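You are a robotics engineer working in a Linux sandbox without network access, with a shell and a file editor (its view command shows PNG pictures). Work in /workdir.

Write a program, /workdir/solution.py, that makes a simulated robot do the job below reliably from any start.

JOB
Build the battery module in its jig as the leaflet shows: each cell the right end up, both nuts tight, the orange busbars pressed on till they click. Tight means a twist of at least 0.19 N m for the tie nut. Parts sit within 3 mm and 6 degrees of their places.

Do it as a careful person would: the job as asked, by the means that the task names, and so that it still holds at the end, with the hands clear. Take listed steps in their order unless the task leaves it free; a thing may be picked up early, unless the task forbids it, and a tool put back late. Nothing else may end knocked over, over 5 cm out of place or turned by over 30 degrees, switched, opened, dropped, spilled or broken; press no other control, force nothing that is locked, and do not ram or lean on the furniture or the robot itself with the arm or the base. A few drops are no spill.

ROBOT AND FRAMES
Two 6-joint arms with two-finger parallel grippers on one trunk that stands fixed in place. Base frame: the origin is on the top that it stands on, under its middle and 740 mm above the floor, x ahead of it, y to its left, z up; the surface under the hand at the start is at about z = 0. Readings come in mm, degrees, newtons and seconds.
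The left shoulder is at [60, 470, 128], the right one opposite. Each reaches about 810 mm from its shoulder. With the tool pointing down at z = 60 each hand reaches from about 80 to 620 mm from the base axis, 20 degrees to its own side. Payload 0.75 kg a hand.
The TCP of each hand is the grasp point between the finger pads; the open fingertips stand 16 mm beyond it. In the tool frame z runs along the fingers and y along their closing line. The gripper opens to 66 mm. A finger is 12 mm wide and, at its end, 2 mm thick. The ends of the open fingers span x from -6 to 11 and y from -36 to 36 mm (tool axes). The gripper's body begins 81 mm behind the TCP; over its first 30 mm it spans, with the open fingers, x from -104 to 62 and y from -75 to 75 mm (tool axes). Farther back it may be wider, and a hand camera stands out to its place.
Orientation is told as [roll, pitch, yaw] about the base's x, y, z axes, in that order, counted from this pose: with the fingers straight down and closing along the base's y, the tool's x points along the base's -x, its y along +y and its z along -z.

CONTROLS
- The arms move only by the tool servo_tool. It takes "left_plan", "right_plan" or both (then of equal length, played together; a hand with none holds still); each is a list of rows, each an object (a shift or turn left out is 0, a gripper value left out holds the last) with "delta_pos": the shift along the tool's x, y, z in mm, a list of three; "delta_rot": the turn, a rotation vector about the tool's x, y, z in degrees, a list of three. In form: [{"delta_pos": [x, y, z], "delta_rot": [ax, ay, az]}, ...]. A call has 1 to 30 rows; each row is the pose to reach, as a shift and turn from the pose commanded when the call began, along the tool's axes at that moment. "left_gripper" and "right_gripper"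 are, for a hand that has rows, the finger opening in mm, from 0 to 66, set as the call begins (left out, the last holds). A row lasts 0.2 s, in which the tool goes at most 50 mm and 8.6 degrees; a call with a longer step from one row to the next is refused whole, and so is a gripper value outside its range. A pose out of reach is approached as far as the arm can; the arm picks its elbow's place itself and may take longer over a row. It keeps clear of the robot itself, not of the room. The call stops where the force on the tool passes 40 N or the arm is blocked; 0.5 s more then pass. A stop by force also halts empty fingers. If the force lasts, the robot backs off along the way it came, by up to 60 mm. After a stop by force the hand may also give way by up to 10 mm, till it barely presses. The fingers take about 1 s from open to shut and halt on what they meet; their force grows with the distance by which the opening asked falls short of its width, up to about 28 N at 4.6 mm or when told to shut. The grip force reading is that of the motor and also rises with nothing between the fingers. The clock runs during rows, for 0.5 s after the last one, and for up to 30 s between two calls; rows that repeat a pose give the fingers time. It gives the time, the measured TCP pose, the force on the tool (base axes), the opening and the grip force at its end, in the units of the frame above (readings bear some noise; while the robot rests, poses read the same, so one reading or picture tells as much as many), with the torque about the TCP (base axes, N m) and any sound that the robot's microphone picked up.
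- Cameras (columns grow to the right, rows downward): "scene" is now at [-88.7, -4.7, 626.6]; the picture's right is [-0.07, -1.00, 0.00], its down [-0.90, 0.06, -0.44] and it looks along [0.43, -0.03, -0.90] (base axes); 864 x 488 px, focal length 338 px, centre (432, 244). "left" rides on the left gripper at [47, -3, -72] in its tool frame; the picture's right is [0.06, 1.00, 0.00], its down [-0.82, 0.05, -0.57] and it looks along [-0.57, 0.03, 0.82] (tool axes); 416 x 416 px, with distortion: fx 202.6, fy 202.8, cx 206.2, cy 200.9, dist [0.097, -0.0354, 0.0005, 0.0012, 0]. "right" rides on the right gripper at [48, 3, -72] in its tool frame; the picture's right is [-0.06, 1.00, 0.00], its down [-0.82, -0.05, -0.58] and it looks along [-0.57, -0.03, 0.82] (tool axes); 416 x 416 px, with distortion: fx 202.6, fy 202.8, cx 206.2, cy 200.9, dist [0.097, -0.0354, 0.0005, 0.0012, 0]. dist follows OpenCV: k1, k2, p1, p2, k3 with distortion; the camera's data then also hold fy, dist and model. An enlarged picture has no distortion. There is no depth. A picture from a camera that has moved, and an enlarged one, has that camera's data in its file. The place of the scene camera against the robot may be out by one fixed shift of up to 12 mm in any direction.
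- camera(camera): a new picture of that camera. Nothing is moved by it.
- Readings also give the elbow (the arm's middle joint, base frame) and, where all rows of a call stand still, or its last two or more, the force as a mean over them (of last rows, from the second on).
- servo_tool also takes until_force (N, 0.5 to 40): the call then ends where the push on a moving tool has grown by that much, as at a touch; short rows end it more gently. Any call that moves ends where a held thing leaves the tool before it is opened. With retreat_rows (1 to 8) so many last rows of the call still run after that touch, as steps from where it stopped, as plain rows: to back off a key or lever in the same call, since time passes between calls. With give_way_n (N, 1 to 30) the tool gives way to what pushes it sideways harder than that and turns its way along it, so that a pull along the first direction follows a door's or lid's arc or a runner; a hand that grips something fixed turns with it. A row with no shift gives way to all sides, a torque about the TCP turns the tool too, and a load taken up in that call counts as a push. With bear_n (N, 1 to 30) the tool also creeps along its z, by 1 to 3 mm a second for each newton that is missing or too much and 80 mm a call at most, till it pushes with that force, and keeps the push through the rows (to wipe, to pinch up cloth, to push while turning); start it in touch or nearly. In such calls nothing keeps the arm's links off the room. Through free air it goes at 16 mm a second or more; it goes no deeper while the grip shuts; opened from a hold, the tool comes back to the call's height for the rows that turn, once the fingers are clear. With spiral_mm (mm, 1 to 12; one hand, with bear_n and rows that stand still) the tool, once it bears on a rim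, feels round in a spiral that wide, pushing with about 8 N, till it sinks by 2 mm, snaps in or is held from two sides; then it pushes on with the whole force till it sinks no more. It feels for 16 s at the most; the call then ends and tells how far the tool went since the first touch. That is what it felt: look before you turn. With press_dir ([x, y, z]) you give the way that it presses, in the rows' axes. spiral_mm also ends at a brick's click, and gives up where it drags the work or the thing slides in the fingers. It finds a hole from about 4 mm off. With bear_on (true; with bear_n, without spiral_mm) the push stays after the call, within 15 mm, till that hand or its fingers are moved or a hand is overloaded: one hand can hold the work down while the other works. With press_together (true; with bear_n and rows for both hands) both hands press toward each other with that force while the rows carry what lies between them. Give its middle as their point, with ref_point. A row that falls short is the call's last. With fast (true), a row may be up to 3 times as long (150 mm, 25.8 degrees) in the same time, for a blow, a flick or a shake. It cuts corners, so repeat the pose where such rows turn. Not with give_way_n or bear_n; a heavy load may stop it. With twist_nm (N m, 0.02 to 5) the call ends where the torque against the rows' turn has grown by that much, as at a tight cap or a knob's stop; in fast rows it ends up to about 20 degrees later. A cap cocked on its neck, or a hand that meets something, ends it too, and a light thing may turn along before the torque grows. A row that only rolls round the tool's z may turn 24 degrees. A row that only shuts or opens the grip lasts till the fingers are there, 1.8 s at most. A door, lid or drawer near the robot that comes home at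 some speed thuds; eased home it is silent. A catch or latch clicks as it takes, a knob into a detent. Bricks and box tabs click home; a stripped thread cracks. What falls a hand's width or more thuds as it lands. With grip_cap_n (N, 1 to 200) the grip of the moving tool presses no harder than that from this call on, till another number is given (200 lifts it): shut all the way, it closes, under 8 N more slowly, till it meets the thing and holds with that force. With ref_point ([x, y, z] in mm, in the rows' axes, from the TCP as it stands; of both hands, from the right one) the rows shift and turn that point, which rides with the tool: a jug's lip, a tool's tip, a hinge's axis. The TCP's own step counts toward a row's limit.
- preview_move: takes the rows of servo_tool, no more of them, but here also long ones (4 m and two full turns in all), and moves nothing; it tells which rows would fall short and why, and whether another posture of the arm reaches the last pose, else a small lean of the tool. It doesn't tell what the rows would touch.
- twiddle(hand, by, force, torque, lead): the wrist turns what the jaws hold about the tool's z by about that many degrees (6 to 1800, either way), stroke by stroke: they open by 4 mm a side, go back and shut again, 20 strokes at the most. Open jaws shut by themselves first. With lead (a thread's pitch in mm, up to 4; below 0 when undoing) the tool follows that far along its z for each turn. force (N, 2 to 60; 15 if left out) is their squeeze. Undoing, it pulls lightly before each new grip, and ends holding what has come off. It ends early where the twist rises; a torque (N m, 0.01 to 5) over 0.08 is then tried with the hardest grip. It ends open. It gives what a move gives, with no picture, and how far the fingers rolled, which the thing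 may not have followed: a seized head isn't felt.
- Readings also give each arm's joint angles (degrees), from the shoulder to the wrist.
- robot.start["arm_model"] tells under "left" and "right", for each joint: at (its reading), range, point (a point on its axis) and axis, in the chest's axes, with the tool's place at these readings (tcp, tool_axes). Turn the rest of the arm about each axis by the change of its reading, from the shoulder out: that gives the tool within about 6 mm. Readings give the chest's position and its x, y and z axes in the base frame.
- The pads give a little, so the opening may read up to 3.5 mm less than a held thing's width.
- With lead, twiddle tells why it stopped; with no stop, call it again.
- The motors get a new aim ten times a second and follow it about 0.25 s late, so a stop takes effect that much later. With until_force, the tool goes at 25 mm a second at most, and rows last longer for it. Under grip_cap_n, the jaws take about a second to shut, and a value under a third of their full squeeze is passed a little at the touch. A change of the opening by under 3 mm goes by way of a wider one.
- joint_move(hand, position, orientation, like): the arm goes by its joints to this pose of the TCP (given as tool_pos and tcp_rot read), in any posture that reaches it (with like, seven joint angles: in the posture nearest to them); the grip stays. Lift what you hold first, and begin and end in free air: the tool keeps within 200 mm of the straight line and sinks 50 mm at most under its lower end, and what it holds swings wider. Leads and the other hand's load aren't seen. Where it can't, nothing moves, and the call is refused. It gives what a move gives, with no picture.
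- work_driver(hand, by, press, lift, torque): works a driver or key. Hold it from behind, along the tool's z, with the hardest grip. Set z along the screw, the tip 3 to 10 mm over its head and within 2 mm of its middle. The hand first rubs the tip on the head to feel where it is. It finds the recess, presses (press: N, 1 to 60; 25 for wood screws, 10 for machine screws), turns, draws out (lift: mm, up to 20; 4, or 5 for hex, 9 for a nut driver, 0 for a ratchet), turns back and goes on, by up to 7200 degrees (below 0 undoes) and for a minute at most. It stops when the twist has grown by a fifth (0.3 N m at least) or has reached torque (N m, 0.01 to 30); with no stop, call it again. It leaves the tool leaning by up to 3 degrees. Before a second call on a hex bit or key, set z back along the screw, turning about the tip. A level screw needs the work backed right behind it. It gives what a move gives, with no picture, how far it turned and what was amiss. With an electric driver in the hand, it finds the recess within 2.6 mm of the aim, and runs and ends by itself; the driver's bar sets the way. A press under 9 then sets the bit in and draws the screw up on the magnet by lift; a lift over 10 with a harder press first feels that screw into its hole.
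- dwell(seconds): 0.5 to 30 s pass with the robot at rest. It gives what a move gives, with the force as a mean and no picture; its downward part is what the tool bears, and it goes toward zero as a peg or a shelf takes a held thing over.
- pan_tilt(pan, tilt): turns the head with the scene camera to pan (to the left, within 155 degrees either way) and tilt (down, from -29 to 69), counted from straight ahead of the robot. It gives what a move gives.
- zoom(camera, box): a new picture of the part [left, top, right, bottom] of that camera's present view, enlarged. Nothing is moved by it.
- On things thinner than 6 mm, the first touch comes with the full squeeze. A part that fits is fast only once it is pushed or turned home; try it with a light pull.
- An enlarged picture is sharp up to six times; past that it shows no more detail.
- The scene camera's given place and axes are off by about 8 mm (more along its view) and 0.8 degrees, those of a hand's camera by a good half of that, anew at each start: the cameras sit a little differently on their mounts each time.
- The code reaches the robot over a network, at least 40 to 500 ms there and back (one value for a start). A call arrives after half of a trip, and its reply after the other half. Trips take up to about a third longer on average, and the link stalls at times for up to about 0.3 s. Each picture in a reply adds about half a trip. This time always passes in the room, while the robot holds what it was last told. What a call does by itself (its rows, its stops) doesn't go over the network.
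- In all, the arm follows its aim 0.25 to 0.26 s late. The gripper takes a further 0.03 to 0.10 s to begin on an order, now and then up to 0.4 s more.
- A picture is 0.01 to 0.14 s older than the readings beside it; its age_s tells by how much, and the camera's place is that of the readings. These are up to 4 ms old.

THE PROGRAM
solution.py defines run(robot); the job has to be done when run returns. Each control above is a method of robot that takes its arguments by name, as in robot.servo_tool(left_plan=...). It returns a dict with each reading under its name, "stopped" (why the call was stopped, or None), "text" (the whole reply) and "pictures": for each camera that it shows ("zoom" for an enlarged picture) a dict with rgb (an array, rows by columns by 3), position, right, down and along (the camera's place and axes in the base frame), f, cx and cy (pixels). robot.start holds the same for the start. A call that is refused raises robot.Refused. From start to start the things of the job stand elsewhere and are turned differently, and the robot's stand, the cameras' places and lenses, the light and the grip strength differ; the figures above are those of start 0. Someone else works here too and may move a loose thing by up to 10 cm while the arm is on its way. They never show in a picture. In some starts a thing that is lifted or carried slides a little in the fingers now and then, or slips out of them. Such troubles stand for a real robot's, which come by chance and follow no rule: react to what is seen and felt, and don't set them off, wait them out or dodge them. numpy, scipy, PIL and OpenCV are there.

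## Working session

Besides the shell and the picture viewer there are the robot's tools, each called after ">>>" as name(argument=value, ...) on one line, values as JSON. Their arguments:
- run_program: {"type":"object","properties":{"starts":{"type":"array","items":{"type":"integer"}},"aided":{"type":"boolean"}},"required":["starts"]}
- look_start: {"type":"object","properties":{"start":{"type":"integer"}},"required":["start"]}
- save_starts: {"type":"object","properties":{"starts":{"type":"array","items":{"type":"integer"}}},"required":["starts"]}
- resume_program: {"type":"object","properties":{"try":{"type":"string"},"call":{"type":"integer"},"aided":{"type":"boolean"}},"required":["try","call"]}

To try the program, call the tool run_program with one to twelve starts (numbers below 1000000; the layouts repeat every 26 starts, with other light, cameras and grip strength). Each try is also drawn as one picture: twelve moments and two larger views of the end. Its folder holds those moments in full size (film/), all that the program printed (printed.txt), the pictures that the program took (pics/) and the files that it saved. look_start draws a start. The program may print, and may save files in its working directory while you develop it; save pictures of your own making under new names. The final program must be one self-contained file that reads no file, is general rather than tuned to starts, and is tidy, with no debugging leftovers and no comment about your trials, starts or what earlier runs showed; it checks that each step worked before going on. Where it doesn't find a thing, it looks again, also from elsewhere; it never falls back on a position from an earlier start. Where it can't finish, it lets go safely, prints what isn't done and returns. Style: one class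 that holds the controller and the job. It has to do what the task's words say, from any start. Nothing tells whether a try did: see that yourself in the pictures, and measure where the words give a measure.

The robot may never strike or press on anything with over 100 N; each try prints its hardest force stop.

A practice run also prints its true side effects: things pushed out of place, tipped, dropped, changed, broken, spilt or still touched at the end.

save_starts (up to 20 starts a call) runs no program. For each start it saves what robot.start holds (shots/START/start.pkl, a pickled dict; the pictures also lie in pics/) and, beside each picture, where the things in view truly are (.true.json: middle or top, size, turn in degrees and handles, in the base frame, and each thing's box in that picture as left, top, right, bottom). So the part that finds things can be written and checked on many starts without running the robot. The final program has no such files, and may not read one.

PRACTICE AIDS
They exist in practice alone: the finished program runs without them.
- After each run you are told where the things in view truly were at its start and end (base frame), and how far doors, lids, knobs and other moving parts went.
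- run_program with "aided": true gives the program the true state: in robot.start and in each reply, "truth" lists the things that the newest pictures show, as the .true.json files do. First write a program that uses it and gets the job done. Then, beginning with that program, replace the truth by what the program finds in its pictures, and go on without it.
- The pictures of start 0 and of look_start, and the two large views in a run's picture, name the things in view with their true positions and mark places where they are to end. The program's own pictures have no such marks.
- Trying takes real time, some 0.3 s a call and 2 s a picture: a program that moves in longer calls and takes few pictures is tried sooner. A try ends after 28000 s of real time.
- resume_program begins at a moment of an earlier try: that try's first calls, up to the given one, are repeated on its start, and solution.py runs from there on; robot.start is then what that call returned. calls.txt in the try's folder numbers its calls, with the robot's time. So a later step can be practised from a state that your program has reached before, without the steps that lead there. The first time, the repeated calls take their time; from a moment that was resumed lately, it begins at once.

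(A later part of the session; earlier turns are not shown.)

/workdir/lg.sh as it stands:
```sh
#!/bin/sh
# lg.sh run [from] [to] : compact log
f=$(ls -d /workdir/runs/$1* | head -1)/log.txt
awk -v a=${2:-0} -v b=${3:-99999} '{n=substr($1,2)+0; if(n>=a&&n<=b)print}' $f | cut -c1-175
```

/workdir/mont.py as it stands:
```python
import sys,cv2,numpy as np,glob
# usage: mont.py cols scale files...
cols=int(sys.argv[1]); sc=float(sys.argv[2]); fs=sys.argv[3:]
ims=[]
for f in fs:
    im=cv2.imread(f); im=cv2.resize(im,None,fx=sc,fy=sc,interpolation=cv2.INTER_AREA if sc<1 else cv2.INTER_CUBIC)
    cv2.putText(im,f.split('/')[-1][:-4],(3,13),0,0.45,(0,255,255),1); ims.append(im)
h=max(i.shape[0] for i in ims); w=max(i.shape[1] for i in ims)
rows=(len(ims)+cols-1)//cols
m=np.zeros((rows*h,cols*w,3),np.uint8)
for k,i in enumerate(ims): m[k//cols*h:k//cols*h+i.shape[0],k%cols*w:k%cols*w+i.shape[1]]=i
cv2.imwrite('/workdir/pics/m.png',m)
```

>>> run_program(starts=[6])

```text
start 6: the program ran to its end; ended at 127 s after 66 calls; force stops 0; side effects: none; picture: runs/036_start6/film.png
truly, at the start (base frame, mm): lower cell holder middle [89.0, -309.0, 47.0], turned 150.0 degrees; cooling plate middle [146.0, 197.0, 21.0], turned 67.0 degrees; upper cell holder middle [352.0, -341.0, 7.0], turned -97.0 degrees; module cell middle [331.0, 261.0, 39.0], turned -75.0 degrees; module cell middle [275.0, 292.0, 39.0], turned -28.0 degrees; module cell middle [297.0, 207.0, 39.0], turned 19.0 degrees; module cell middle [364.0, 315.0, 39.0], turned 66.0 degrees; module cell middle [397.0, 188.0, 39.0], turned 113.0 degrees; module cell middle [308.0, 164.0, 39.0], turned 160.0 degrees; module cell middle [353.0, 176.0, 39.0], turned -153.0 degrees;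 module cell middle [286.0, 250.0, 39.0], turned -106.0 degrees; module cell middle [342.0, 219.0, 39.0], turned -59.0 degrees; module cell middle [375.0, 273.0, 39.0], turned -12.0 degrees; module cell middle [319.0, 304.0, 39.0], turned 35.0 degrees; module cell middle [386.0, 230.0, 39.0], turned 82.0 degrees; insulated busbar middle [410.0, 40.0, 17.0], turned -96.0 degrees
truly, at the end (base frame, mm): lower cell holder middle [89.0, -309.0, 47.0], turned 150.0 degrees; cooling plate middle [146.0, 197.0, 21.0], turned 67.0 degrees; upper cell holder middle [352.0, -341.0, 7.0], turned -97.0 degrees; module cell middle [331.0, 261.0, 39.0], turned -75.0 degrees; module cell middle [275.0, 292.0, 39.0], turned -28.0 degrees; module cell middle [297.0, 207.0, 39.0], turned 19.0 degrees; module cell middle [364.0, 315.0, 39.0], turned 66.0 degrees; module cell middle [397.0, 188.0, 39.0], turned 113.0 degrees; module cell middle [308.0, 164.0, 39.0], turned 160.0 degrees; module cell middle [353.0, 176.0, 39.0], turned -153.0 degrees; module cell middle [286.0, 250.0, 39.0], turned -106.0 degrees; module cell middle [342.0, 219.0, 39.0], turned -59.0 degrees; module cell middle [375.0, 273.0, 39.0], turned -12.0 degrees; module cell middle [319.0, 304.0, 39.0], turned 35.0 degrees; module cell middle [386.0, 230.0, 39.0], turned 82.0 degrees; insulated busbar middle [410.0, 40.0, 17.0], turned -96.0 degrees
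calls 66 t=126.7 real=50 cpu=1
```

```bash
cd /workdir && ./lg.sh 036
```

```text
[2] l move to [333.9 439.2 228.3] err=[ 2.89 -0.69 -1.69  0.01  0.48  0.09] F=[7.8, -1.6, 1.9] g=66.2 
[4] r move to [ 332.  -438.8  230.8] err=[ 2.   1.2  0.8  0.1  0.1 -0.1] F=[6.6, 1.2, 3.5] g=66.0 
[6] l move to [248.  -99.1 201.8] err=[-0.    0.9   1.8  -0.22  0.03  0.27] F=[1.6, -0.9, 1.5] g=66.2 
[8]  daim [0. 0. 0.] dq [ 0.03 -0.05  0.02] lag [-0.92 -0.95  0.27] later [ 0.14 -0.27  0.24] F [-0.4, -1.2, -0.3]
[10]  daim [4. 0. 0.] dq [ 3.63 -1.05  0.71] lag [-0.41 -0.17 -0.2 ] later [-0.12  0.19 -0.07] F [-2.6, 8.3, -1.4]
[12]  daim [-4. -0. -0.] dq [-1.89  0.52 -0.23] lag [-2.65 -0.5  -0.04] later [ 0.1   0.05 -0.05] F [4.8, -11.8, 1.0]
[14]  daim [4. 0. 0.] dq [ 1.17  0.57 -0.24] lag [ 0.28 -1.02  0.15] later [ 0.08 -0.45  0.28] F [0.2, -1.5, 3.2]
[16]  daim [-4. -0. -0.] dq [-0.74 -0.98  0.52] lag [-2.9  -0.49 -0.09] later [ 0.16  0.18 -0.03] F [0.9, -1.2, -2.7]
[18]  daim [ 0.  -0.5  0.5] dq [ 0.04 -0.39  0.45] lag [-2.78 -0.43 -0.07] later [0.11 0.06 0.03] F [0.9, -3.9, -3.2]
[20]  daim [ 0.  -0.5  0.5] dq [-0.17 -0.26  0.43] lag [-2.5  -0.61  0.03] later [-0.05  0.34 -0.19] F [-0.1, -0.1, -3.4]
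[22]  daim [ 0.  -0.5  0.5] dq [-0.06 -0.29  0.45] lag [-2.49 -0.48 -0.11] later [ 0.15 -0.1   0.15] F [-0.5, 0.0, -4.2]
[24]  daim [ 0.  -0.5  0.5] dq [ 0.16 -0.47  0.41] lag [-2.5  -0.61  0.12] later [ 0.19 -0.24  0.16] F [3.9, -10.5, 1.7]
[26]  daim [ 4.  -1.5  1.4] dq [ 1.36 -0.17  0.61] lag [ 0.33 -2.19  1.07] later [-0.4   0.77 -0.56] F [-4.9, 14.5, -3.6]
[28]  daim [0. 0. 0.] dq [0. 0. 0.] lag [-0.08 -1.42  0.51] later [-0.06  0.1  -0.04] F [-3.6, 10.2, -2.9]
[30]  daim [ 0.  -0.3  0.3] dq [ 0.02 -0.03  0.21] lag [-0.16 -1.59  0.56] later [ 0.12 -0.21  0.2 ] F [-3.6, 11.5, -4.1]
[32]  daim [-4. -0. -0.] dq [-1.66 -0.63  0.4 ] lag [-2.38 -1.17  0.36] later [ 0.35 -0.61  0.36] F [6.3, -17.2, 6.0]
[34]  daim [ 0.   0.5 -0.5] dq [ 0.08  0.24 -0.41] lag [-2.11 -1.51  0.63] later [ 0.06 -0.   -0.05] F [5.6, -16.1, 4.7]
[36]  daim [ 0.   0.5 -0.5] dq [-0.22  0.42 -0.39] lag [-1.83 -1.44  0.47] later [ 0.13 -0.07  0.03] F [2.8, -5.8, 0.6]
[38]  daim [ 0.   0.5 -0.5] dq [ 0.15  0.12 -0.27] lag [-1.85 -1.12  0.28] later [ 0.16 -0.18  0.22] F [0.4, -1.8, -1.7]
[40]  daim [ 0.   0.5 -0.5] dq [ 0.06  0.27 -0.22] lag [-1.74 -1.07  0.22] later [ 0.02  0.   -0.02] F [4.2, -12.9, 4.4]
[42]  daim [  3.  11. -11.] dq [  1.72   9.65 -10.27] lag [-0.44  0.28 -0.53] later [-0.17  0.03  0.04] F [-0.8, -1.0, 3.0]
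[44]  daim [0. 0. 0.] dq [ 0.07 -0.06  0.1 ] lag [-0.68  0.38 -0.59] later [ 0.02 -0.19  0.17] F [-1.0, 1.1, 1.8]
[46]  daim [ 0.   0.3 -0.3] dq [ 0.02  0.1  -0.12] lag [-0.68  0.38 -0.6 ] later [ 0.02 -0.25  0.12] F [0.1, -1.5, 3.5]
[48]  daim [0.3 0.  0. ] dq [ 0.08  1.03 -0.91] lag [-0.44 -0.89  0.44] later [-0.13  0.2  -0.17] F [-1.4, 5.2, 0.4]
[50]  daim [0.3 0.  0. ] dq [0.06 0.13 0.  ] lag [-0.33 -0.83  0.27] later [-0.07  0.13 -0.06] F [-2.9, 11.3, -2.9]
[52]  daim [0.3 0.  0. ] dq [ 0.63 -0.81  0.78] lag [-0.73  0.11 -0.57] later [ 0.05 -0.07  0.12] F [-4.1, 12.8, -2.5]
[54]  daim [ 0.25 -0.5   0.25] dq [ 0.33 -0.7   0.37] lag [-0.76  0.24 -0.57] later [-0.07  0.14 -0.07] F [-4.7, 13.8, -2.4]
[56]  daim [ 0.25 -0.5   0.25] dq [ 0.07 -0.04 -0.04] lag [-0.65 -0.08 -0.36] later [-0.06  0.1  -0.04] F [-3.3, 12.2, -3.0]
[58]  daim [ 0.25 -0.5   0.25] dq [ 0.07 -0.16  0.1 ] lag [-0.53 -0.32 -0.24] later [-0.11  0.22 -0.11] F [-4.1, 13.2, -3.0]
[60]  daim [ 0.25 -0.5   0.25] dq [ 0. -0.  0.] lag [-0.39 -0.59 -0.11] later [-0.2   0.41 -0.21] F [-5.6, 15.9, -3.3]
[62]  daim [-4. -1.  1.] dq [-1.71 -0.35  0.47] lag [-2.88 -0.83  0.22] later [-0.06  0.39 -0.23] F [1.2, -6.8, -3.0]
[64]  daim [ 3.55 -1.5   1.4 ] dq [ 1.13 -1.16  1.02] lag [-0.52 -0.78  0.36] later [ 0.03 -0.11  0.18] F [-4.7, 13.1, -2.8]
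[66]  daim [ 0.14 -0.33  0.46] dq [ 0.26 -0.62  0.66] lag [-0.62 -0.59  0.34] later [-0.04  0.04  0.  ] F [-2.5, 8.6, -1.6]
```

```bash
cd /workdir && grep -n "\*\* choice" runs/033_start8/log.txt | head -3; ./lg.sh 033_start8 34 100 | grep -v "sees \(minus\|plus\|plate\|jig\|busbar\|nut\|upper\|leaflet\)" | cut -c1-150| head -60; ls runs/033_start8/v | tr '\n' ' ' | cut -c1-400
```

```text
386:[38] ** choice lower right 8.1 0.5 0 [-20.37   0.    21.3   18.82  -0.   179.01]
480:[75] ** choice lower right 12.5 0.5 0 [-35.37   0.    21.3   18.82  -0.   179.01]
[34] r move to [242.5 -42.5 163.5] err=[-0.81 -1.08  3.76  0.31 -0.04  0.04] F=[-2.0, -5.8, -2.1] g=65.7 
[36] r move to [243.9 -41.  154.1] err=[ 0.19  0.77 -5.61 -0.71  0.41 -0.31] F=[2.8, 6.0, 0.5] g=65.7 
[38] r move to [ 333.2 -440.   227. ] err=[ 2.94  0.53 -2.85 -0.04  0.33  0.22] F=[7.2, 1.2, 1.8] g=65.7 
[38] ** choice lower right 8.1 0.5 0 [-20.37   0.    21.3   18.82  -0.   179.01]
[39] r move to [ 156.2 -304.3   92.6] err=[ 0.44 -0.16  1.16  0.39 -0.06 -0.26] F=[-0.4, -0.4, 4.6] g=65.7 
[40]    r sees lower14 ok n=280 share=0.93 surp=5.4 step=[ 0.14  6.99 -0.72 -0.01  0.36 -0.8 ]
[41] r move to [ 155.3 -299.    46.2] err=[-0.64 -0.28 -0.11 -0.32  0.1   0.11] F=[-1.3, -0.6, 4.6] g=65.7 
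[42]    r sees lower14 ok n=274 share=0.86 surp=1.2 step=[ 0.32  0.77  0.11 -0.15 -0.04 -0.14]
[43] r move to [ 155.8 -299.2   46.2] err=[-0.08 -0.57 -0.21  0.06 -0.04 -0.16] F=[-2.5, -3.5, 0.9] g=65.7 
[44] r move (contact) to [ 155.9 -298.7   21.2] err=[-0.06 -0.27 -0.19  0.18 -0.04  0.18] F=[0.1, 0.0, 5.0] g=65.7 
[45] ** gripped 60.9 32.8 [ 0.   -0.23 -0.43  0.1  -0.09  0.15]
[46] r move (contact) to [ 154.4 -297.4   63.9] err=[-1.64  1.2  -2.13  0.25  0.84 -1.64] F=[-0.2, 5.4, -10.8] g=60.9 
[47]    r sees lower14 NO n=269 share=0.27 surp=4.3 step=[ 1.46 -0.68 -2.08  0.37 -5.44 -1.61]
[48]    r sees lower14 ok n=269 share=0.83 surp=1.6 step=[  2.36   1.02  -4.15   5.32 -11.86  -0.47]
[48] ** in hand [  22.49    0.14   20.73    1.37    0.25 -179.54] 60.9
[50] r move to [267.   37.6  70.5] err=[-0.03 -1.04 -4.16 -0.22  0.18 -0.2 ] F=[1.1, 2.2, 1.7] g=60.9 
[51]    r sees lower14 ok n=277 share=0.78 surp=3.9 step=[-0.11  0.33 -1.01  2.71  0.15 -0.15]
[51] ** in hand [  22.11    0.22   21.73    5.54    0.08 -179.34] 60.9
[51] ** MISHAP the lower holder it has turned too far in the hand
[51] ** aside [ 137.65 -307.64    0.1 ] 0.5243951045707033 0
[53] r move to [ 157.7 -294.8   47. ] err=[-1.07  2.63  1.38  0.51  0.35 -3.06] F=[-0.5, 3.7, 4.9] g=60.9 
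[54]    r sees lower14 NO n=276 share=0.12 surp=1.3 step=[ 0.05 -0.16  0.17 -0.02 -0.07  0.04]
[55] r move to [ 157.4 -295.1   45.8] err=[-1.26  2.16  0.34  0.21  0.29 -3.23] F=[-2.6, 4.3, 4.3] g=60.9 
[56] r move to [ 157.4 -295.2   45.6] err=[-1.26  2.06  0.14  0.21  0.29 -3.23] F=[-1.5, 9.7, -3.4] g=60.9 
[57] r move to [ 157.6 -295.6   45.6] err=[-1.06  1.66  0.14  0.12  0.24 -3.32] F=[-1.6, 9.7, -3.0] g=60.9 
[58] r move to [ 157.7 -295.6   45.6] err=[-0.96  1.66  0.14  0.12  0.24 -3.32] F=[-2.6, 10.6, -3.2] g=60.9 
[59] r move to [ 157.8 -295.8   45.5] err=[-0.86  1.46  0.04  0.08  0.1  -3.22] F=[-0.6, 11.8, -1.2] g=60.9 
[60] r move to [ 158.5 -296.7   45.6] err=[-0.16  0.56  0.14  0.08  0.1  -3.42] F=[-2.3, 12.2, -3.6] g=61.2 
[61] r move to [ 158.2 -296.2   45.5] err=[-0.46  1.06  0.04  0.13  0.01 -3.22] F=[-2.0, 12.2, -1.7] g=60.9 
[62] r move to [ 158.1 -296.1   45.6] err=[-0.56  1.16  0.14  0.13  0.01 -3.12] F=[-1.9, 8.7, -3.4] g=60.9 
[63] r move (contact) to [ 161.7 -297.5   19.8] err=[ 3.2  -0.23  3.46 -0.03 -0.79  2.21] F=[-2.7, 0.3, 29.5] g=61.4 
[65] r move (contact) to [ 164.6 -303.3   59.5] err=[ 2.97 -4.36 -2.05 -1.25 -0.4   2.71] F=[0.4, 1.1, -5.8] g=65.9 
[66] r move to [ 328.  -444.6  230.1] err=[-1.99 -4.59  0.25 -1.19 -0.27  2.39] F=[-5.2, -0.9, -4.9] g=65.9 
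[75]    s sees lower14 ok n=361 share=0.82 surp=3.7 step=[-2.07 -7.18  2.21  0.03 -0.05 -1.7 ]
[75]    s sees lower14 ok n=355 share=0.83 surp=3.9 step=[-2.14 -7.05  2.44 -0.01 -0.04 -1.7 ]
[75]    s sees lower14 ok n=367 share=0.83 surp=4.3 step=[-2.17 -6.81  2.67  0.14 -0.16 -1.64]
[75]    s sees lower14 ok n=163 share=0.83 surp=2.7 step=[-0.96 -7.41  0.66  0.07 -0.21 -1.84]
[75] ** choice lower right 12.5 0.5 0 [-35.37   0.    21.3   18.82  -0.   179.01]
[76] r move to [ 176.  -295.5   91.6] err=[ 2.9  -2.53  0.37 -1.04 -1.14  2.29] F=[-1.5, -0.5, 5.1] g=65.9 
[77]    r sees lower14 ok n=246 share=0.95 surp=1.6 step=[-0.46 -4.15 -0.52 -0.05  0.05 -2.08]
[78] r move to [ 175.5 -298.6   46.1] err=[ 2.11 -1.46 -0.13 -0.8  -0.81  2.33] F=[-1.2, 1.1, 5.3] g=65.9 
[79]    r sees lower14 ok n=237 share=0.88 surp=0.4 step=[ 0.03 -0.24  0.06  0.   -0.03 -0.05]
[80] r move to [ 175.7 -298.6   46.4] err=[ 2.18 -1.33  0.16 -0.77 -0.64  1.2 ] F=[1.3, 0.4, -3.8] g=65.9 
[81] r move to [ 174.4 -297.5   46.3] err=[ 0.88 -0.23 -0.04 -0.37 -0.18  1.23] F=[2.4, 5.8, -0.4] g=65.9 
[82] r move to [ 173.9 -297.    46.3] err=[ 0.38  0.27 -0.04 -0.15 -0.17  0.77] F=[3.7, 4.6, -0.1] g=65.9 
[83] r move (contact) to [ 174.7 -298.2   21.2] err=[ 1.18 -0.9  -0.13 -0.46 -0.41  1.12] F=[-1.5, 0.6, 5.8] g=65.9 
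[84] r move to [ 173.5 -297.8   20.7] err=[-0.12 -0.52 -0.64 -0.15  0.23  0.74] F=[-0.7, 1.6, -0.6] g=65.9 
[85] ** gripped 60.9 32.8 [ 0.04 -0.3  -0.51 -0.08  0.11  0.74]
[86] r move (contact) to [ 174.4 -295.9   65. ] err=[ 0.78  1.73 -0.86  0.58  0.09 -0.87] F=[2.1, 8.0, -12.2] g=60.9 
[87]    r sees lower14 NO n=243 share=0.23 surp=2.8 step=[-0.19  0.75 -0.92  2.13 -2.07  1.25]
[88]    r sees lower14 ok n=243 share=0.82 surp=1.7 step=[  3.1    1.12  -7.52   5.69 -12.06   0.03]
[88] ** in hand [  37.13    0.45   21.13    2.28   -0.47 -179.36] 60.9
[90] r move to [268.   52.7  69. ] err=[ 0.61 -1.19 -5.67 -0.55  0.03  0.39] F=[-5.1, -13.5, -2.0] g=60.9 
[91]    r sees lower14 NO n=251 share=0.17 surp=2.5 step=[-0.23  0.22 -1.22  1.32  0.01  0.07]
[92]    r sees lower14 ok n=251 share=0.77 surp=2.0 step=[ 0.01  3.16 -9.04 15.34  0.14  0.11]
[92] ** in hand [  33.63    0.38   30.03   26.17    0.01 -177.5 ] 60.9
[92] ** MISHAP the lower holder it has turned too far in the hand
[92] ** aside [ 141.32 -311.83    0.08] 0.31693971250424424 0
[94] r move to [ 177.4 -291.7   47. ] err=[-1.14  3.24  2.93  0.    0.14 -2.22] F=[-2.6, 4.1, 11.3] g=60.9 
[95]    r sees lower14 NO n=273 share=0.12 surp=2.1 step=[-0.12 -0.36  0.2  -0.01 -0.07 -0.01]
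0007.jpg 0008.jpg 0009.jpg 0010.jpg 0011.jpg 0012.jpg 0013.jpg 0014.jpg 0015.jpg 0016.jpg 0018.jpg 0020.jpg 0022.jpg 0024.jpg 0026.jpg 0029.jpg 0031.jpg 0033.jpg 0035.jpg 0037.jpg 0040.jpg 0042.jpg 0047.jpg 0048.jpg 0051.jpg 0054.jpg 0067.jpg 0068.jpg 0069.jpg 0070.jpg 0071.jpg 0072.jpg 0073.jpg 0074.jpg 0075.jpg 0077.jpg 0079.jpg 0087.jpg 0088.jpg 0091.jpg 0092.jpg 0095.jpg 0108.jpg 0109.jpg 0110
```

```bash
cd /workdir && python mont.py 3 0.8 runs/033_start8/v/{0042,0048,0051,0054,0088,0092}.jpg; ls runs/033_start8/film
```

```text
00_0s.png
01_22s.png
02_54s.png
03_79s.png
04_102s.png
05_133s.png
06_160s.png
07_207s.png
08_249s.png
09_301s.png
10_381s.png
11_443s.png
```

View /workdir/pics/m.png

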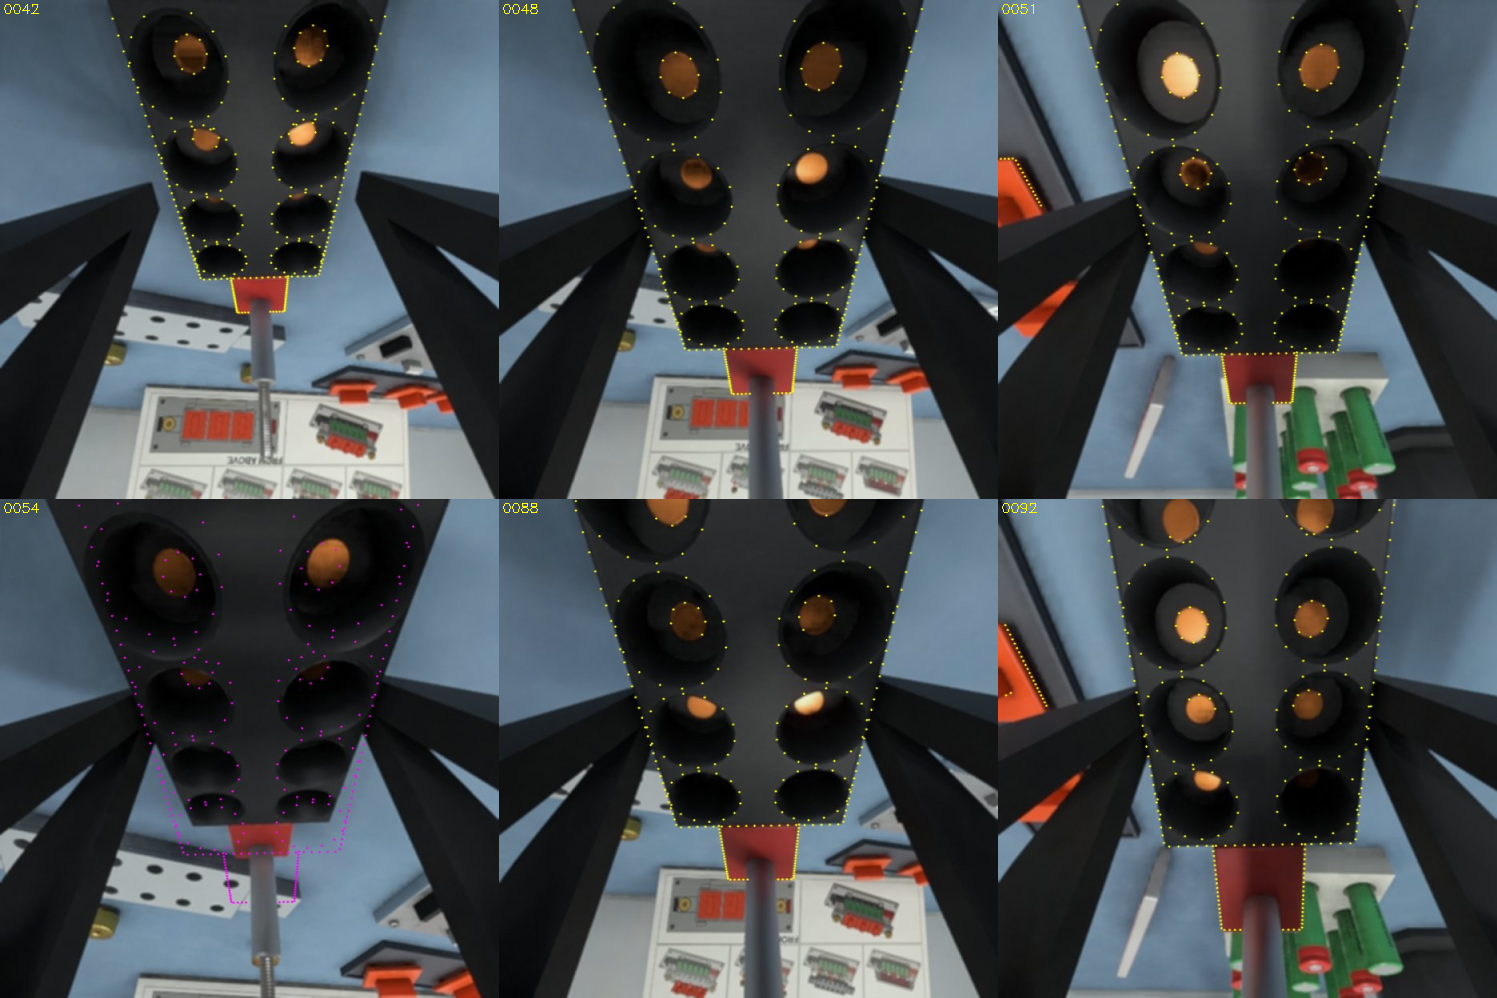

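```bash
cd /workdir && for r in 029_start3 029_start4 029_start5 029_start6 033_start6 033_start7 033_start9; do echo $r; awk '/choice lower/{f=1} f&&/\*\* (choice|gripped|in hand|lowered|verified|MISHAP)|contact/{print} /CHECKPOINT 1 /{exit}' runs/$r/log.txt | cut -c1-140 | awk '/contact/{if(c++!=1)next} {print}' | head -12; done; cat t25.py; python t25.py
```

```text
029_start3
[39] ** choice lower right 3.6 0.6 0 [ -0.37   0.    21.3   18.82  -0.   179.01]
[46] ** gripped 61.1 19.4 [ 0.42 -0.02 -0.84 -0.07 -0.11 -0.21]
[47] r move (contact) to [ 170.8 -239.4   62.2] err=[-0.42 -0.73 -3.31 -0.49  0.23 -0.28] F=[0.6, 0.9, -8.4] g=61.1 
[48] ** in hand [  4.72  -0.12  19.66  18.51  -0.45 178.88] 61.1
[51] ** in hand [  4.95  -0.09  19.62  18.66  -0.4  178.83] 61.1
[54] ** in hand [  5.02  -0.06  19.61  18.59  -0.43 178.84] 61.1
[60] ** in hand [  5.08  -0.07  19.61  18.5   -0.49 178.82] 61.1
[60] ** lowered 2 [0.76 0.04 1.62 0.35 0.   0.05]
[62] ** in hand [  5.07  -0.06  19.66  18.6   -0.51 178.8 ] 61.1
[62] ** lowered -3 [-0.06  0.88  0.51  0.43  0.14  0.1 ]
[68] ** verified lower [-0.06  0.71  0.3  -0.13  0.08  0.05] 0.8 0.4
029_start4
[38] ** choice lower right 3.5 0.6 0 [ -0.37   0.    21.3   18.82  -0.   179.01]
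[48] ** gripped 61.0 33.1 [-0.33 -0.73 -0.07 -0.05  0.   -0.34]
[49] r move (contact) to [ 135.8 -297.6   63.7] err=[-0.36 -0.86 -2.62 -0.49  0.04  0.09] F=[-0.4, 1.8, -9.1] g=61.0 
[50] ** in hand [  5.25  -0.11  20.42  18.9    0.12 178.81] 61.0
[53] ** in hand [  5.41  -0.12  20.41  18.85  -0.12 178.85] 61.0
[57] ** in hand [  5.5   -0.14  20.38  18.84  -0.24 178.83] 61.0
[61] ** in hand [  5.39  -0.14  20.43  17.11  -0.3  179.  ] 61.0
[61] ** lowered 2 [ 0.15 -0.24  4.18 -0.13  1.34 -0.09]
[64] ** in hand [  5.4   -0.15  20.42  16.98  -0.35 179.02] 61.0
[67] ** in hand [  5.4   -0.15  20.42  16.92  -0.41 179.04] 61.0
[67] ** lowered 2 [ 0.43 -0.48  2.85 -0.04  0.47  0.04]
[69] ** in hand [  5.4   -0.15  20.41  17.03  -0.41 179.02] 61.0
029_start5
[39] ** choice lower right 3.0 0.5 0 [ -0.37   0.    21.3   18.82  -0.   179.01]
[47] ** gripped 60.7 24.9 [-0.75 -0.55 -0.37 -0.44  0.1  -0.09]
[48] r move (contact) to [ 126.3 -299.3   63.4] err=[-1.41 -2.43 -2.55 -0.49  0.31  0.09] F=[-0.1, -0.1, -8.7] g=60.7 
[49] ** in hand [  4.63  -0.05  20.11  18.98   0.23 178.99] 60.7
[52] ** in hand [   4.88   -0.06   20.06  -18.84   -0.07 -179.  ] 60.7
[54] ** in hand [  4.97  -0.06  20.05  18.85  -0.   179.  ] 60.7
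[57] ** in hand [   5.3    -0.07   20.02  -22.34    0.08 -178.5 ] 60.7
[57] ** lowered 2 [-0.25 -1.09  6.08 -0.01 -1.48  0.02]
[60] ** in hand [   5.33   -0.08   20.    -22.73    0.2  -178.43] 60.7
[66] ** in hand [   5.31   -0.07   19.91  -23.05    0.37 -178.36] 60.7
[66] ** lowered 2 [-0.5  -1.08  3.26  0.1   0.07 -0.12]
[68] ** in hand [   5.33   -0.07   19.94  -23.01    0.5  -178.37] 60.7
029_start6
[38] ** choice lower right 40.8 0.5 0 [  0.37  -0.    21.3   -0.   -12.    -0.  ]
[48] ** MISHAP the lower holder the right arm did not get where it was sent
[50] r move (contact) to [  80.6 -305.9  100.2] err=[ 0.11  2.05 23.55 -0.41  0.12  0.13] F=[-0.4, 2.6, -6.1] g=65.7 
[62] ** choice lower right 28.1 0.5 0 [  0.37  -0.    21.3   -0.   -12.    -0.  ]
[70] ** MISHAP the lower holder the right arm did not get where it was sent
[84] ** choice lower right 27.0 0.5 0 [  0.37  -0.    21.3   -0.   -12.    -0.  ]
[91] ** MISHAP the lower holder the right arm did not get where it was sent
[105] ** choice lower right 25.8 0.5 0 [  0.37  -0.    21.3   -0.   -12.    -0.  ]
[113] ** MISHAP the lower holder the right arm did not get where it was sent
[127] ** choice lower right 25.9 0.5 0 [  0.37  -0.    21.3   -0.   -12.    -0.  ]
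[134] ** MISHAP the lower holder the right arm did not get where it was sent
[148] ** choice lower right 25.7 0.5 0 [  0.37  -0.    21.3   -0.   -12.    -0.  ]
033_start6
[38] ** choice lower right 41.5 0.5 0 [ 27.5   0.   21.    0.    0.  180. ]
[48] ** gripped 60.7 32.9 [ 0.14  0.28  0.07 -0.03 -0.01 -0.07]
[49] r move (contact) to [  60.6 -295.7   64.2] err=[ 0.76 -0.77 -1.91 -0.41  0.14  0.04] F=[-0.8, 1.2, -7.8] g=60.7 
[50] ** in hand [ -27.74   -0.04   21.13    0.06    0.08 -180.  ] 60.7
[53] ** in hand [ -27.71   -0.05   21.17    0.17    0.13 -179.95] 60.7
[55] ** in hand [ -27.7    -0.05   21.24    0.22    0.27 -179.94] 60.7
[58] ** in hand [ -27.98   -0.05   20.36    2.81    0.26 -179.91] 60.7
[58] ** lowered 2 [ 0.85 -0.11  4.69  0.    1.5   0.13]
[61] ** in hand [ -27.99   -0.05   20.32    3.02    0.24 -179.91] 60.7
[65] ** in hand [ -28.33   -0.03   19.16    6.32    0.18 -179.84] 60.7
[65] ** lowered 2 [-1.34  0.28  4.73 -0.3   1.82  0.14]
[68] ** in hand [ -28.31   -0.02   19.12    6.47    0.17 -179.84] 60.7
033_start7
[38] ** choice lower right 3.0 0.6 0 [ -0.37   0.    21.3   18.82  -0.   179.01]
[46] ** gripped 61.2 32.7 [ 0.52 -0.59 -0.51 -0.05  0.14 -0.13]
[47] r move (contact) to [ 221.2 -371.3   63.4] err=[-1.13 -0.31 -2.44 -0.36  0.84 -0.02] F=[0.8, 1.8, -9.5] g=61.2 
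[48] ** in hand [  5.71   0.03  20.35  18.87   0.5  179.  ] 61.2
[51] ** in hand [   6.07    0.01   20.34  -18.69   -0.24 -179.01] 61.2
[53] ** in hand [   6.21    0.     20.31  -18.58   -0.04 -179.03] 61.2
[55] ** in hand [  6.2   -0.02  20.36  18.53  -0.07 179.01] 61.2
[55] ** lowered 2 [ 0.22  0.08  1.53 -0.02  0.08 -0.11]
[57] ** in hand [  6.19  -0.03  20.36  18.53  -0.19 178.99] 61.2
[57] ** lowered -3 [-0.02  0.05 -0.22 -0.01  0.17 -0.11]
[63] ** verified lower [ 0.06 -0.17  0.02 -0.5   0.03 -0.09] 0.3 0.1
033_start9
[38] ** choice lower right 2.2 0.4 0 [ -0.37   0.    21.3   18.82  -0.   179.01]
[46] ** gripped 61.1 32.8 [-0.32  0.16 -0.15  0.13  0.02 -0.19]
[47] r move (contact) to [  36.2 -247.7   62.7] err=[-0.05 -2.5  -3.52 -1.08 -0.09  0.38] F=[-1.6, -0.5, -9.0] g=61.1 
[48] ** in hand [  4.47  -0.01  20.65  18.73  -0.41 178.98] 61.1
[51] ** in hand [  4.54   0.01  20.67  18.75  -0.28 178.96] 61.1
[54] ** in hand [  4.61   0.01  20.67  18.78  -0.36 178.98] 61.1
[57] ** in hand [  4.64   0.    20.66  18.73  -0.44 178.98] 61.1
[57] ** lowered 2 [ 0.69  0.42  1.12 -0.02 -0.09 -0.06]
[59] ** in hand [  4.64  -0.01  20.63  18.34  -0.53 179.01] 61.1
[59] ** lowered -3 [ 0.57  0.01 -0.06 -0.01  0.27  0.16]
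[65] ** verified lower [0.32 0.02 0.32 0.1  0.15 0.31] 0.6 0.6
# offline check of grip choices for the big parts
import pickle,sys,json,glob
from solution import *
import __main__; 
class R: pass
for st in range(13):
    r=R(); r.start=pickle.load(open(f'shots/{st}/start.pkl','rb')); r.Refused=Exception
    s=Assembler(r); s.note=lambda *a:print(st,*a)
    T=json.load(open(glob.glob(f'shots/{st}/pics/*scene*.true.json')[0]))['things']
    for jx,jy in((290,65),):
        s.parts=[]; s.built={}
        s.built['jig']=s.add_part('jig',pose((jx,jy,0),yaw=-90)); s.built['lower']=s.add_body('lower',s.built['jig'],pose(10*Z))
        for t in T:
            k={'lower':'lower','upper':'upper','cooli':'plate'}.get(t['name'][:5])
            if k:
                p=s.add_part(k,pose((*t['centre'][:2],0),yaw=t['yaw'])); pl=[p for p in LEAFLET if p.kind==k][0]
                s.choose(p,s.grips_for(pl)); s.forget(p)
0 choice lower right 1.2 0.5 0 [ -0.37   0.    21.3   18.82  -0.   179.01]
0 choice plate left 2.0 0.7 180 [ 1.08 -0.   47.25 -0.   -8.   -0.  ]
0 choice upper right 7.2 0.7 0 [ -0.01   0.    19.31  21.94  -0.   178.66]
1 choice lower right 0.8 0.5 0 [ -0.37   0.    21.3   18.82  -0.   179.01]
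1 choice plate left 0.7 0.7 0 [ 1.08 -0.   47.25 -0.   -8.   -0.  ]
1 choice upper right 7.5 0.7 180 [ -0.01   0.    19.31  21.94  -0.   178.66]
2 choice lower right 5.3 0.5 0 [ -0.37   0.    21.3   18.82  -0.   179.01]
2 choice plate left 2.3 0.7 180 [ 1.08 -0.   47.25 -0.   -8.   -0.  ]
2 choice upper right 5.8 0.7 180 [ -0.01   0.    19.31  21.94  -0.   178.66]
3 choice lower right 3.7 0.5 0 [ -0.37   0.    21.3   18.82  -0.   179.01]
3 choice plate left 5.4 0.7 0 [ 1.08 -0.   47.25 -0.   -8.   -0.  ]
3 choice upper right 7.5 0.7 0 [ -0.01   0.    19.31  21.94  -0.   178.66]
4 choice lower right 3.8 0.5 0 [ -0.37   0.    21.3   18.82  -0.   179.01]
4 choice plate left 1.4 0.7 180 [ 1.08 -0.   47.25 -0.   -8.   -0.  ]
4 choice upper right 7.5 0.7 0 [ -0.01   0.    19.31  21.94  -0.   178.66]
5 choice lower right 3.1 0.5 0 [ -0.37   0.    21.3   18.82  -0.   179.01]
5 choice plate left 1.5 0.7 180 [ 1.08 -0.   47.25 -0.   -8.   -0.  ]
5 choice upper right 7.3 0.7 0 [ -0.01   0.    19.31  21.94  -0.   178.66]
6 choice lower right 52.7 0.5 0 [ 27.5   0.   21.    0.    0.  180. ]
6 choice plate left 3.6 0.7 0 [ 1.08 -0.   47.25 -0.   -8.   -0.  ]
6 choice upper right 7.3 0.7 0 [ -0.01   0.    19.31  21.94  -0.   178.66]
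7 choice lower right 2.9 0.5 0 [ -0.37   0.    21.3   18.82  -0.   179.01]
7 choice plate left 18.3 0.7 180 [27.5 -0.  47.   0.   0.  -0. ]
7 choice upper right 7.2 0.7 0 [ -0.01   0.    19.31  21.94  -0.   178.66]
8 choice lower right 10.6 0.5 0 [-20.37   0.    21.3   18.82  -0.   179.01]
8 choice plate left 2.6 0.7 0 [ 1.08 -0.   47.25 -0.   -8.   -0.  ]
8 choice upper right 7.4 0.7 0 [ -0.01   0.    19.31  21.94  -0.   178.66]
9 choice lower right 2.3 0.5 0 [ -0.37   0.    21.3   18.82  -0.   179.01]
9 choice plate left 13.6 0.7 0 [ -2.14   0.    47.08  -0.   -26.    -0.  ]
9 choice upper right 8.2 0.7 0 [ -0.01   0.    19.31  21.94  -0.   178.66]
10 choice lower right 3.6 0.5 0 [ -0.37   0.    21.3   18.82  -0.   179.01]
10 choice plate left 3.8 0.7 180 [ 1.08 -0.   47.25 -0.   -8.   -0.  ]
10 choice upper right 7.2 0.7 0 [ -0.01   0.    19.31  21.94  -0.   178.66]
11 choice lower right 3.0 0.5 0 [ -0.37   0.    21.3   18.82  -0.   179.01]
11 choice plate left 1.8 0.7 180 [ 1.08 -0.   47.25 -0.   -8.   -0.  ]
11 choice upper right 7.8 0.7 0 [ -0.01   0.    19.31  21.94  -0.   178.66]
12 choice lower right 2.7 0.5 0 [ -0.37   0.    21.3   18.82  -0.   179.01]
12 choice plate left 0.7 0.7 0 [ 1.08 -0.   47.25 -0.   -8.   -0.  ]
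12 choice upper right 7.5 0.7 0 [ -0.01   0.    19.31  21.94  -0.   178.66]
```

```bash
cd /workdir && sed -n 1,3p runs/033_start8/calls.txt | cut -c1-200; grep -n "^\(4[4-9]\|5[0-5]\)\b" runs/033_start8/calls.txt | cut -c1-100; python mont.py 2 0.9 runs/033_start8/v/{0007,0067}.jpg runs/033_start8/film/{03_79s,04_102s}.png
```

```text
1 1.2 s pan_tilt
2 1.4 s camera
3 2.4 s joint_move
44:44 84.8 s servo_tool
45:45 86.6 s servo_tool
46:46 89.0 s servo_tool
47:47 89.2 s zoom
48:48 89.5 s zoom
49:49 94.3 s servo_tool
50:50 96.6 s servo_tool
51:51 96.8 s zoom
52:52 101.8 s servo_tool
53:53 104.2 s servo_tool
54:54 104.4 s zoom
55:55 105.8 s servo_tool
```

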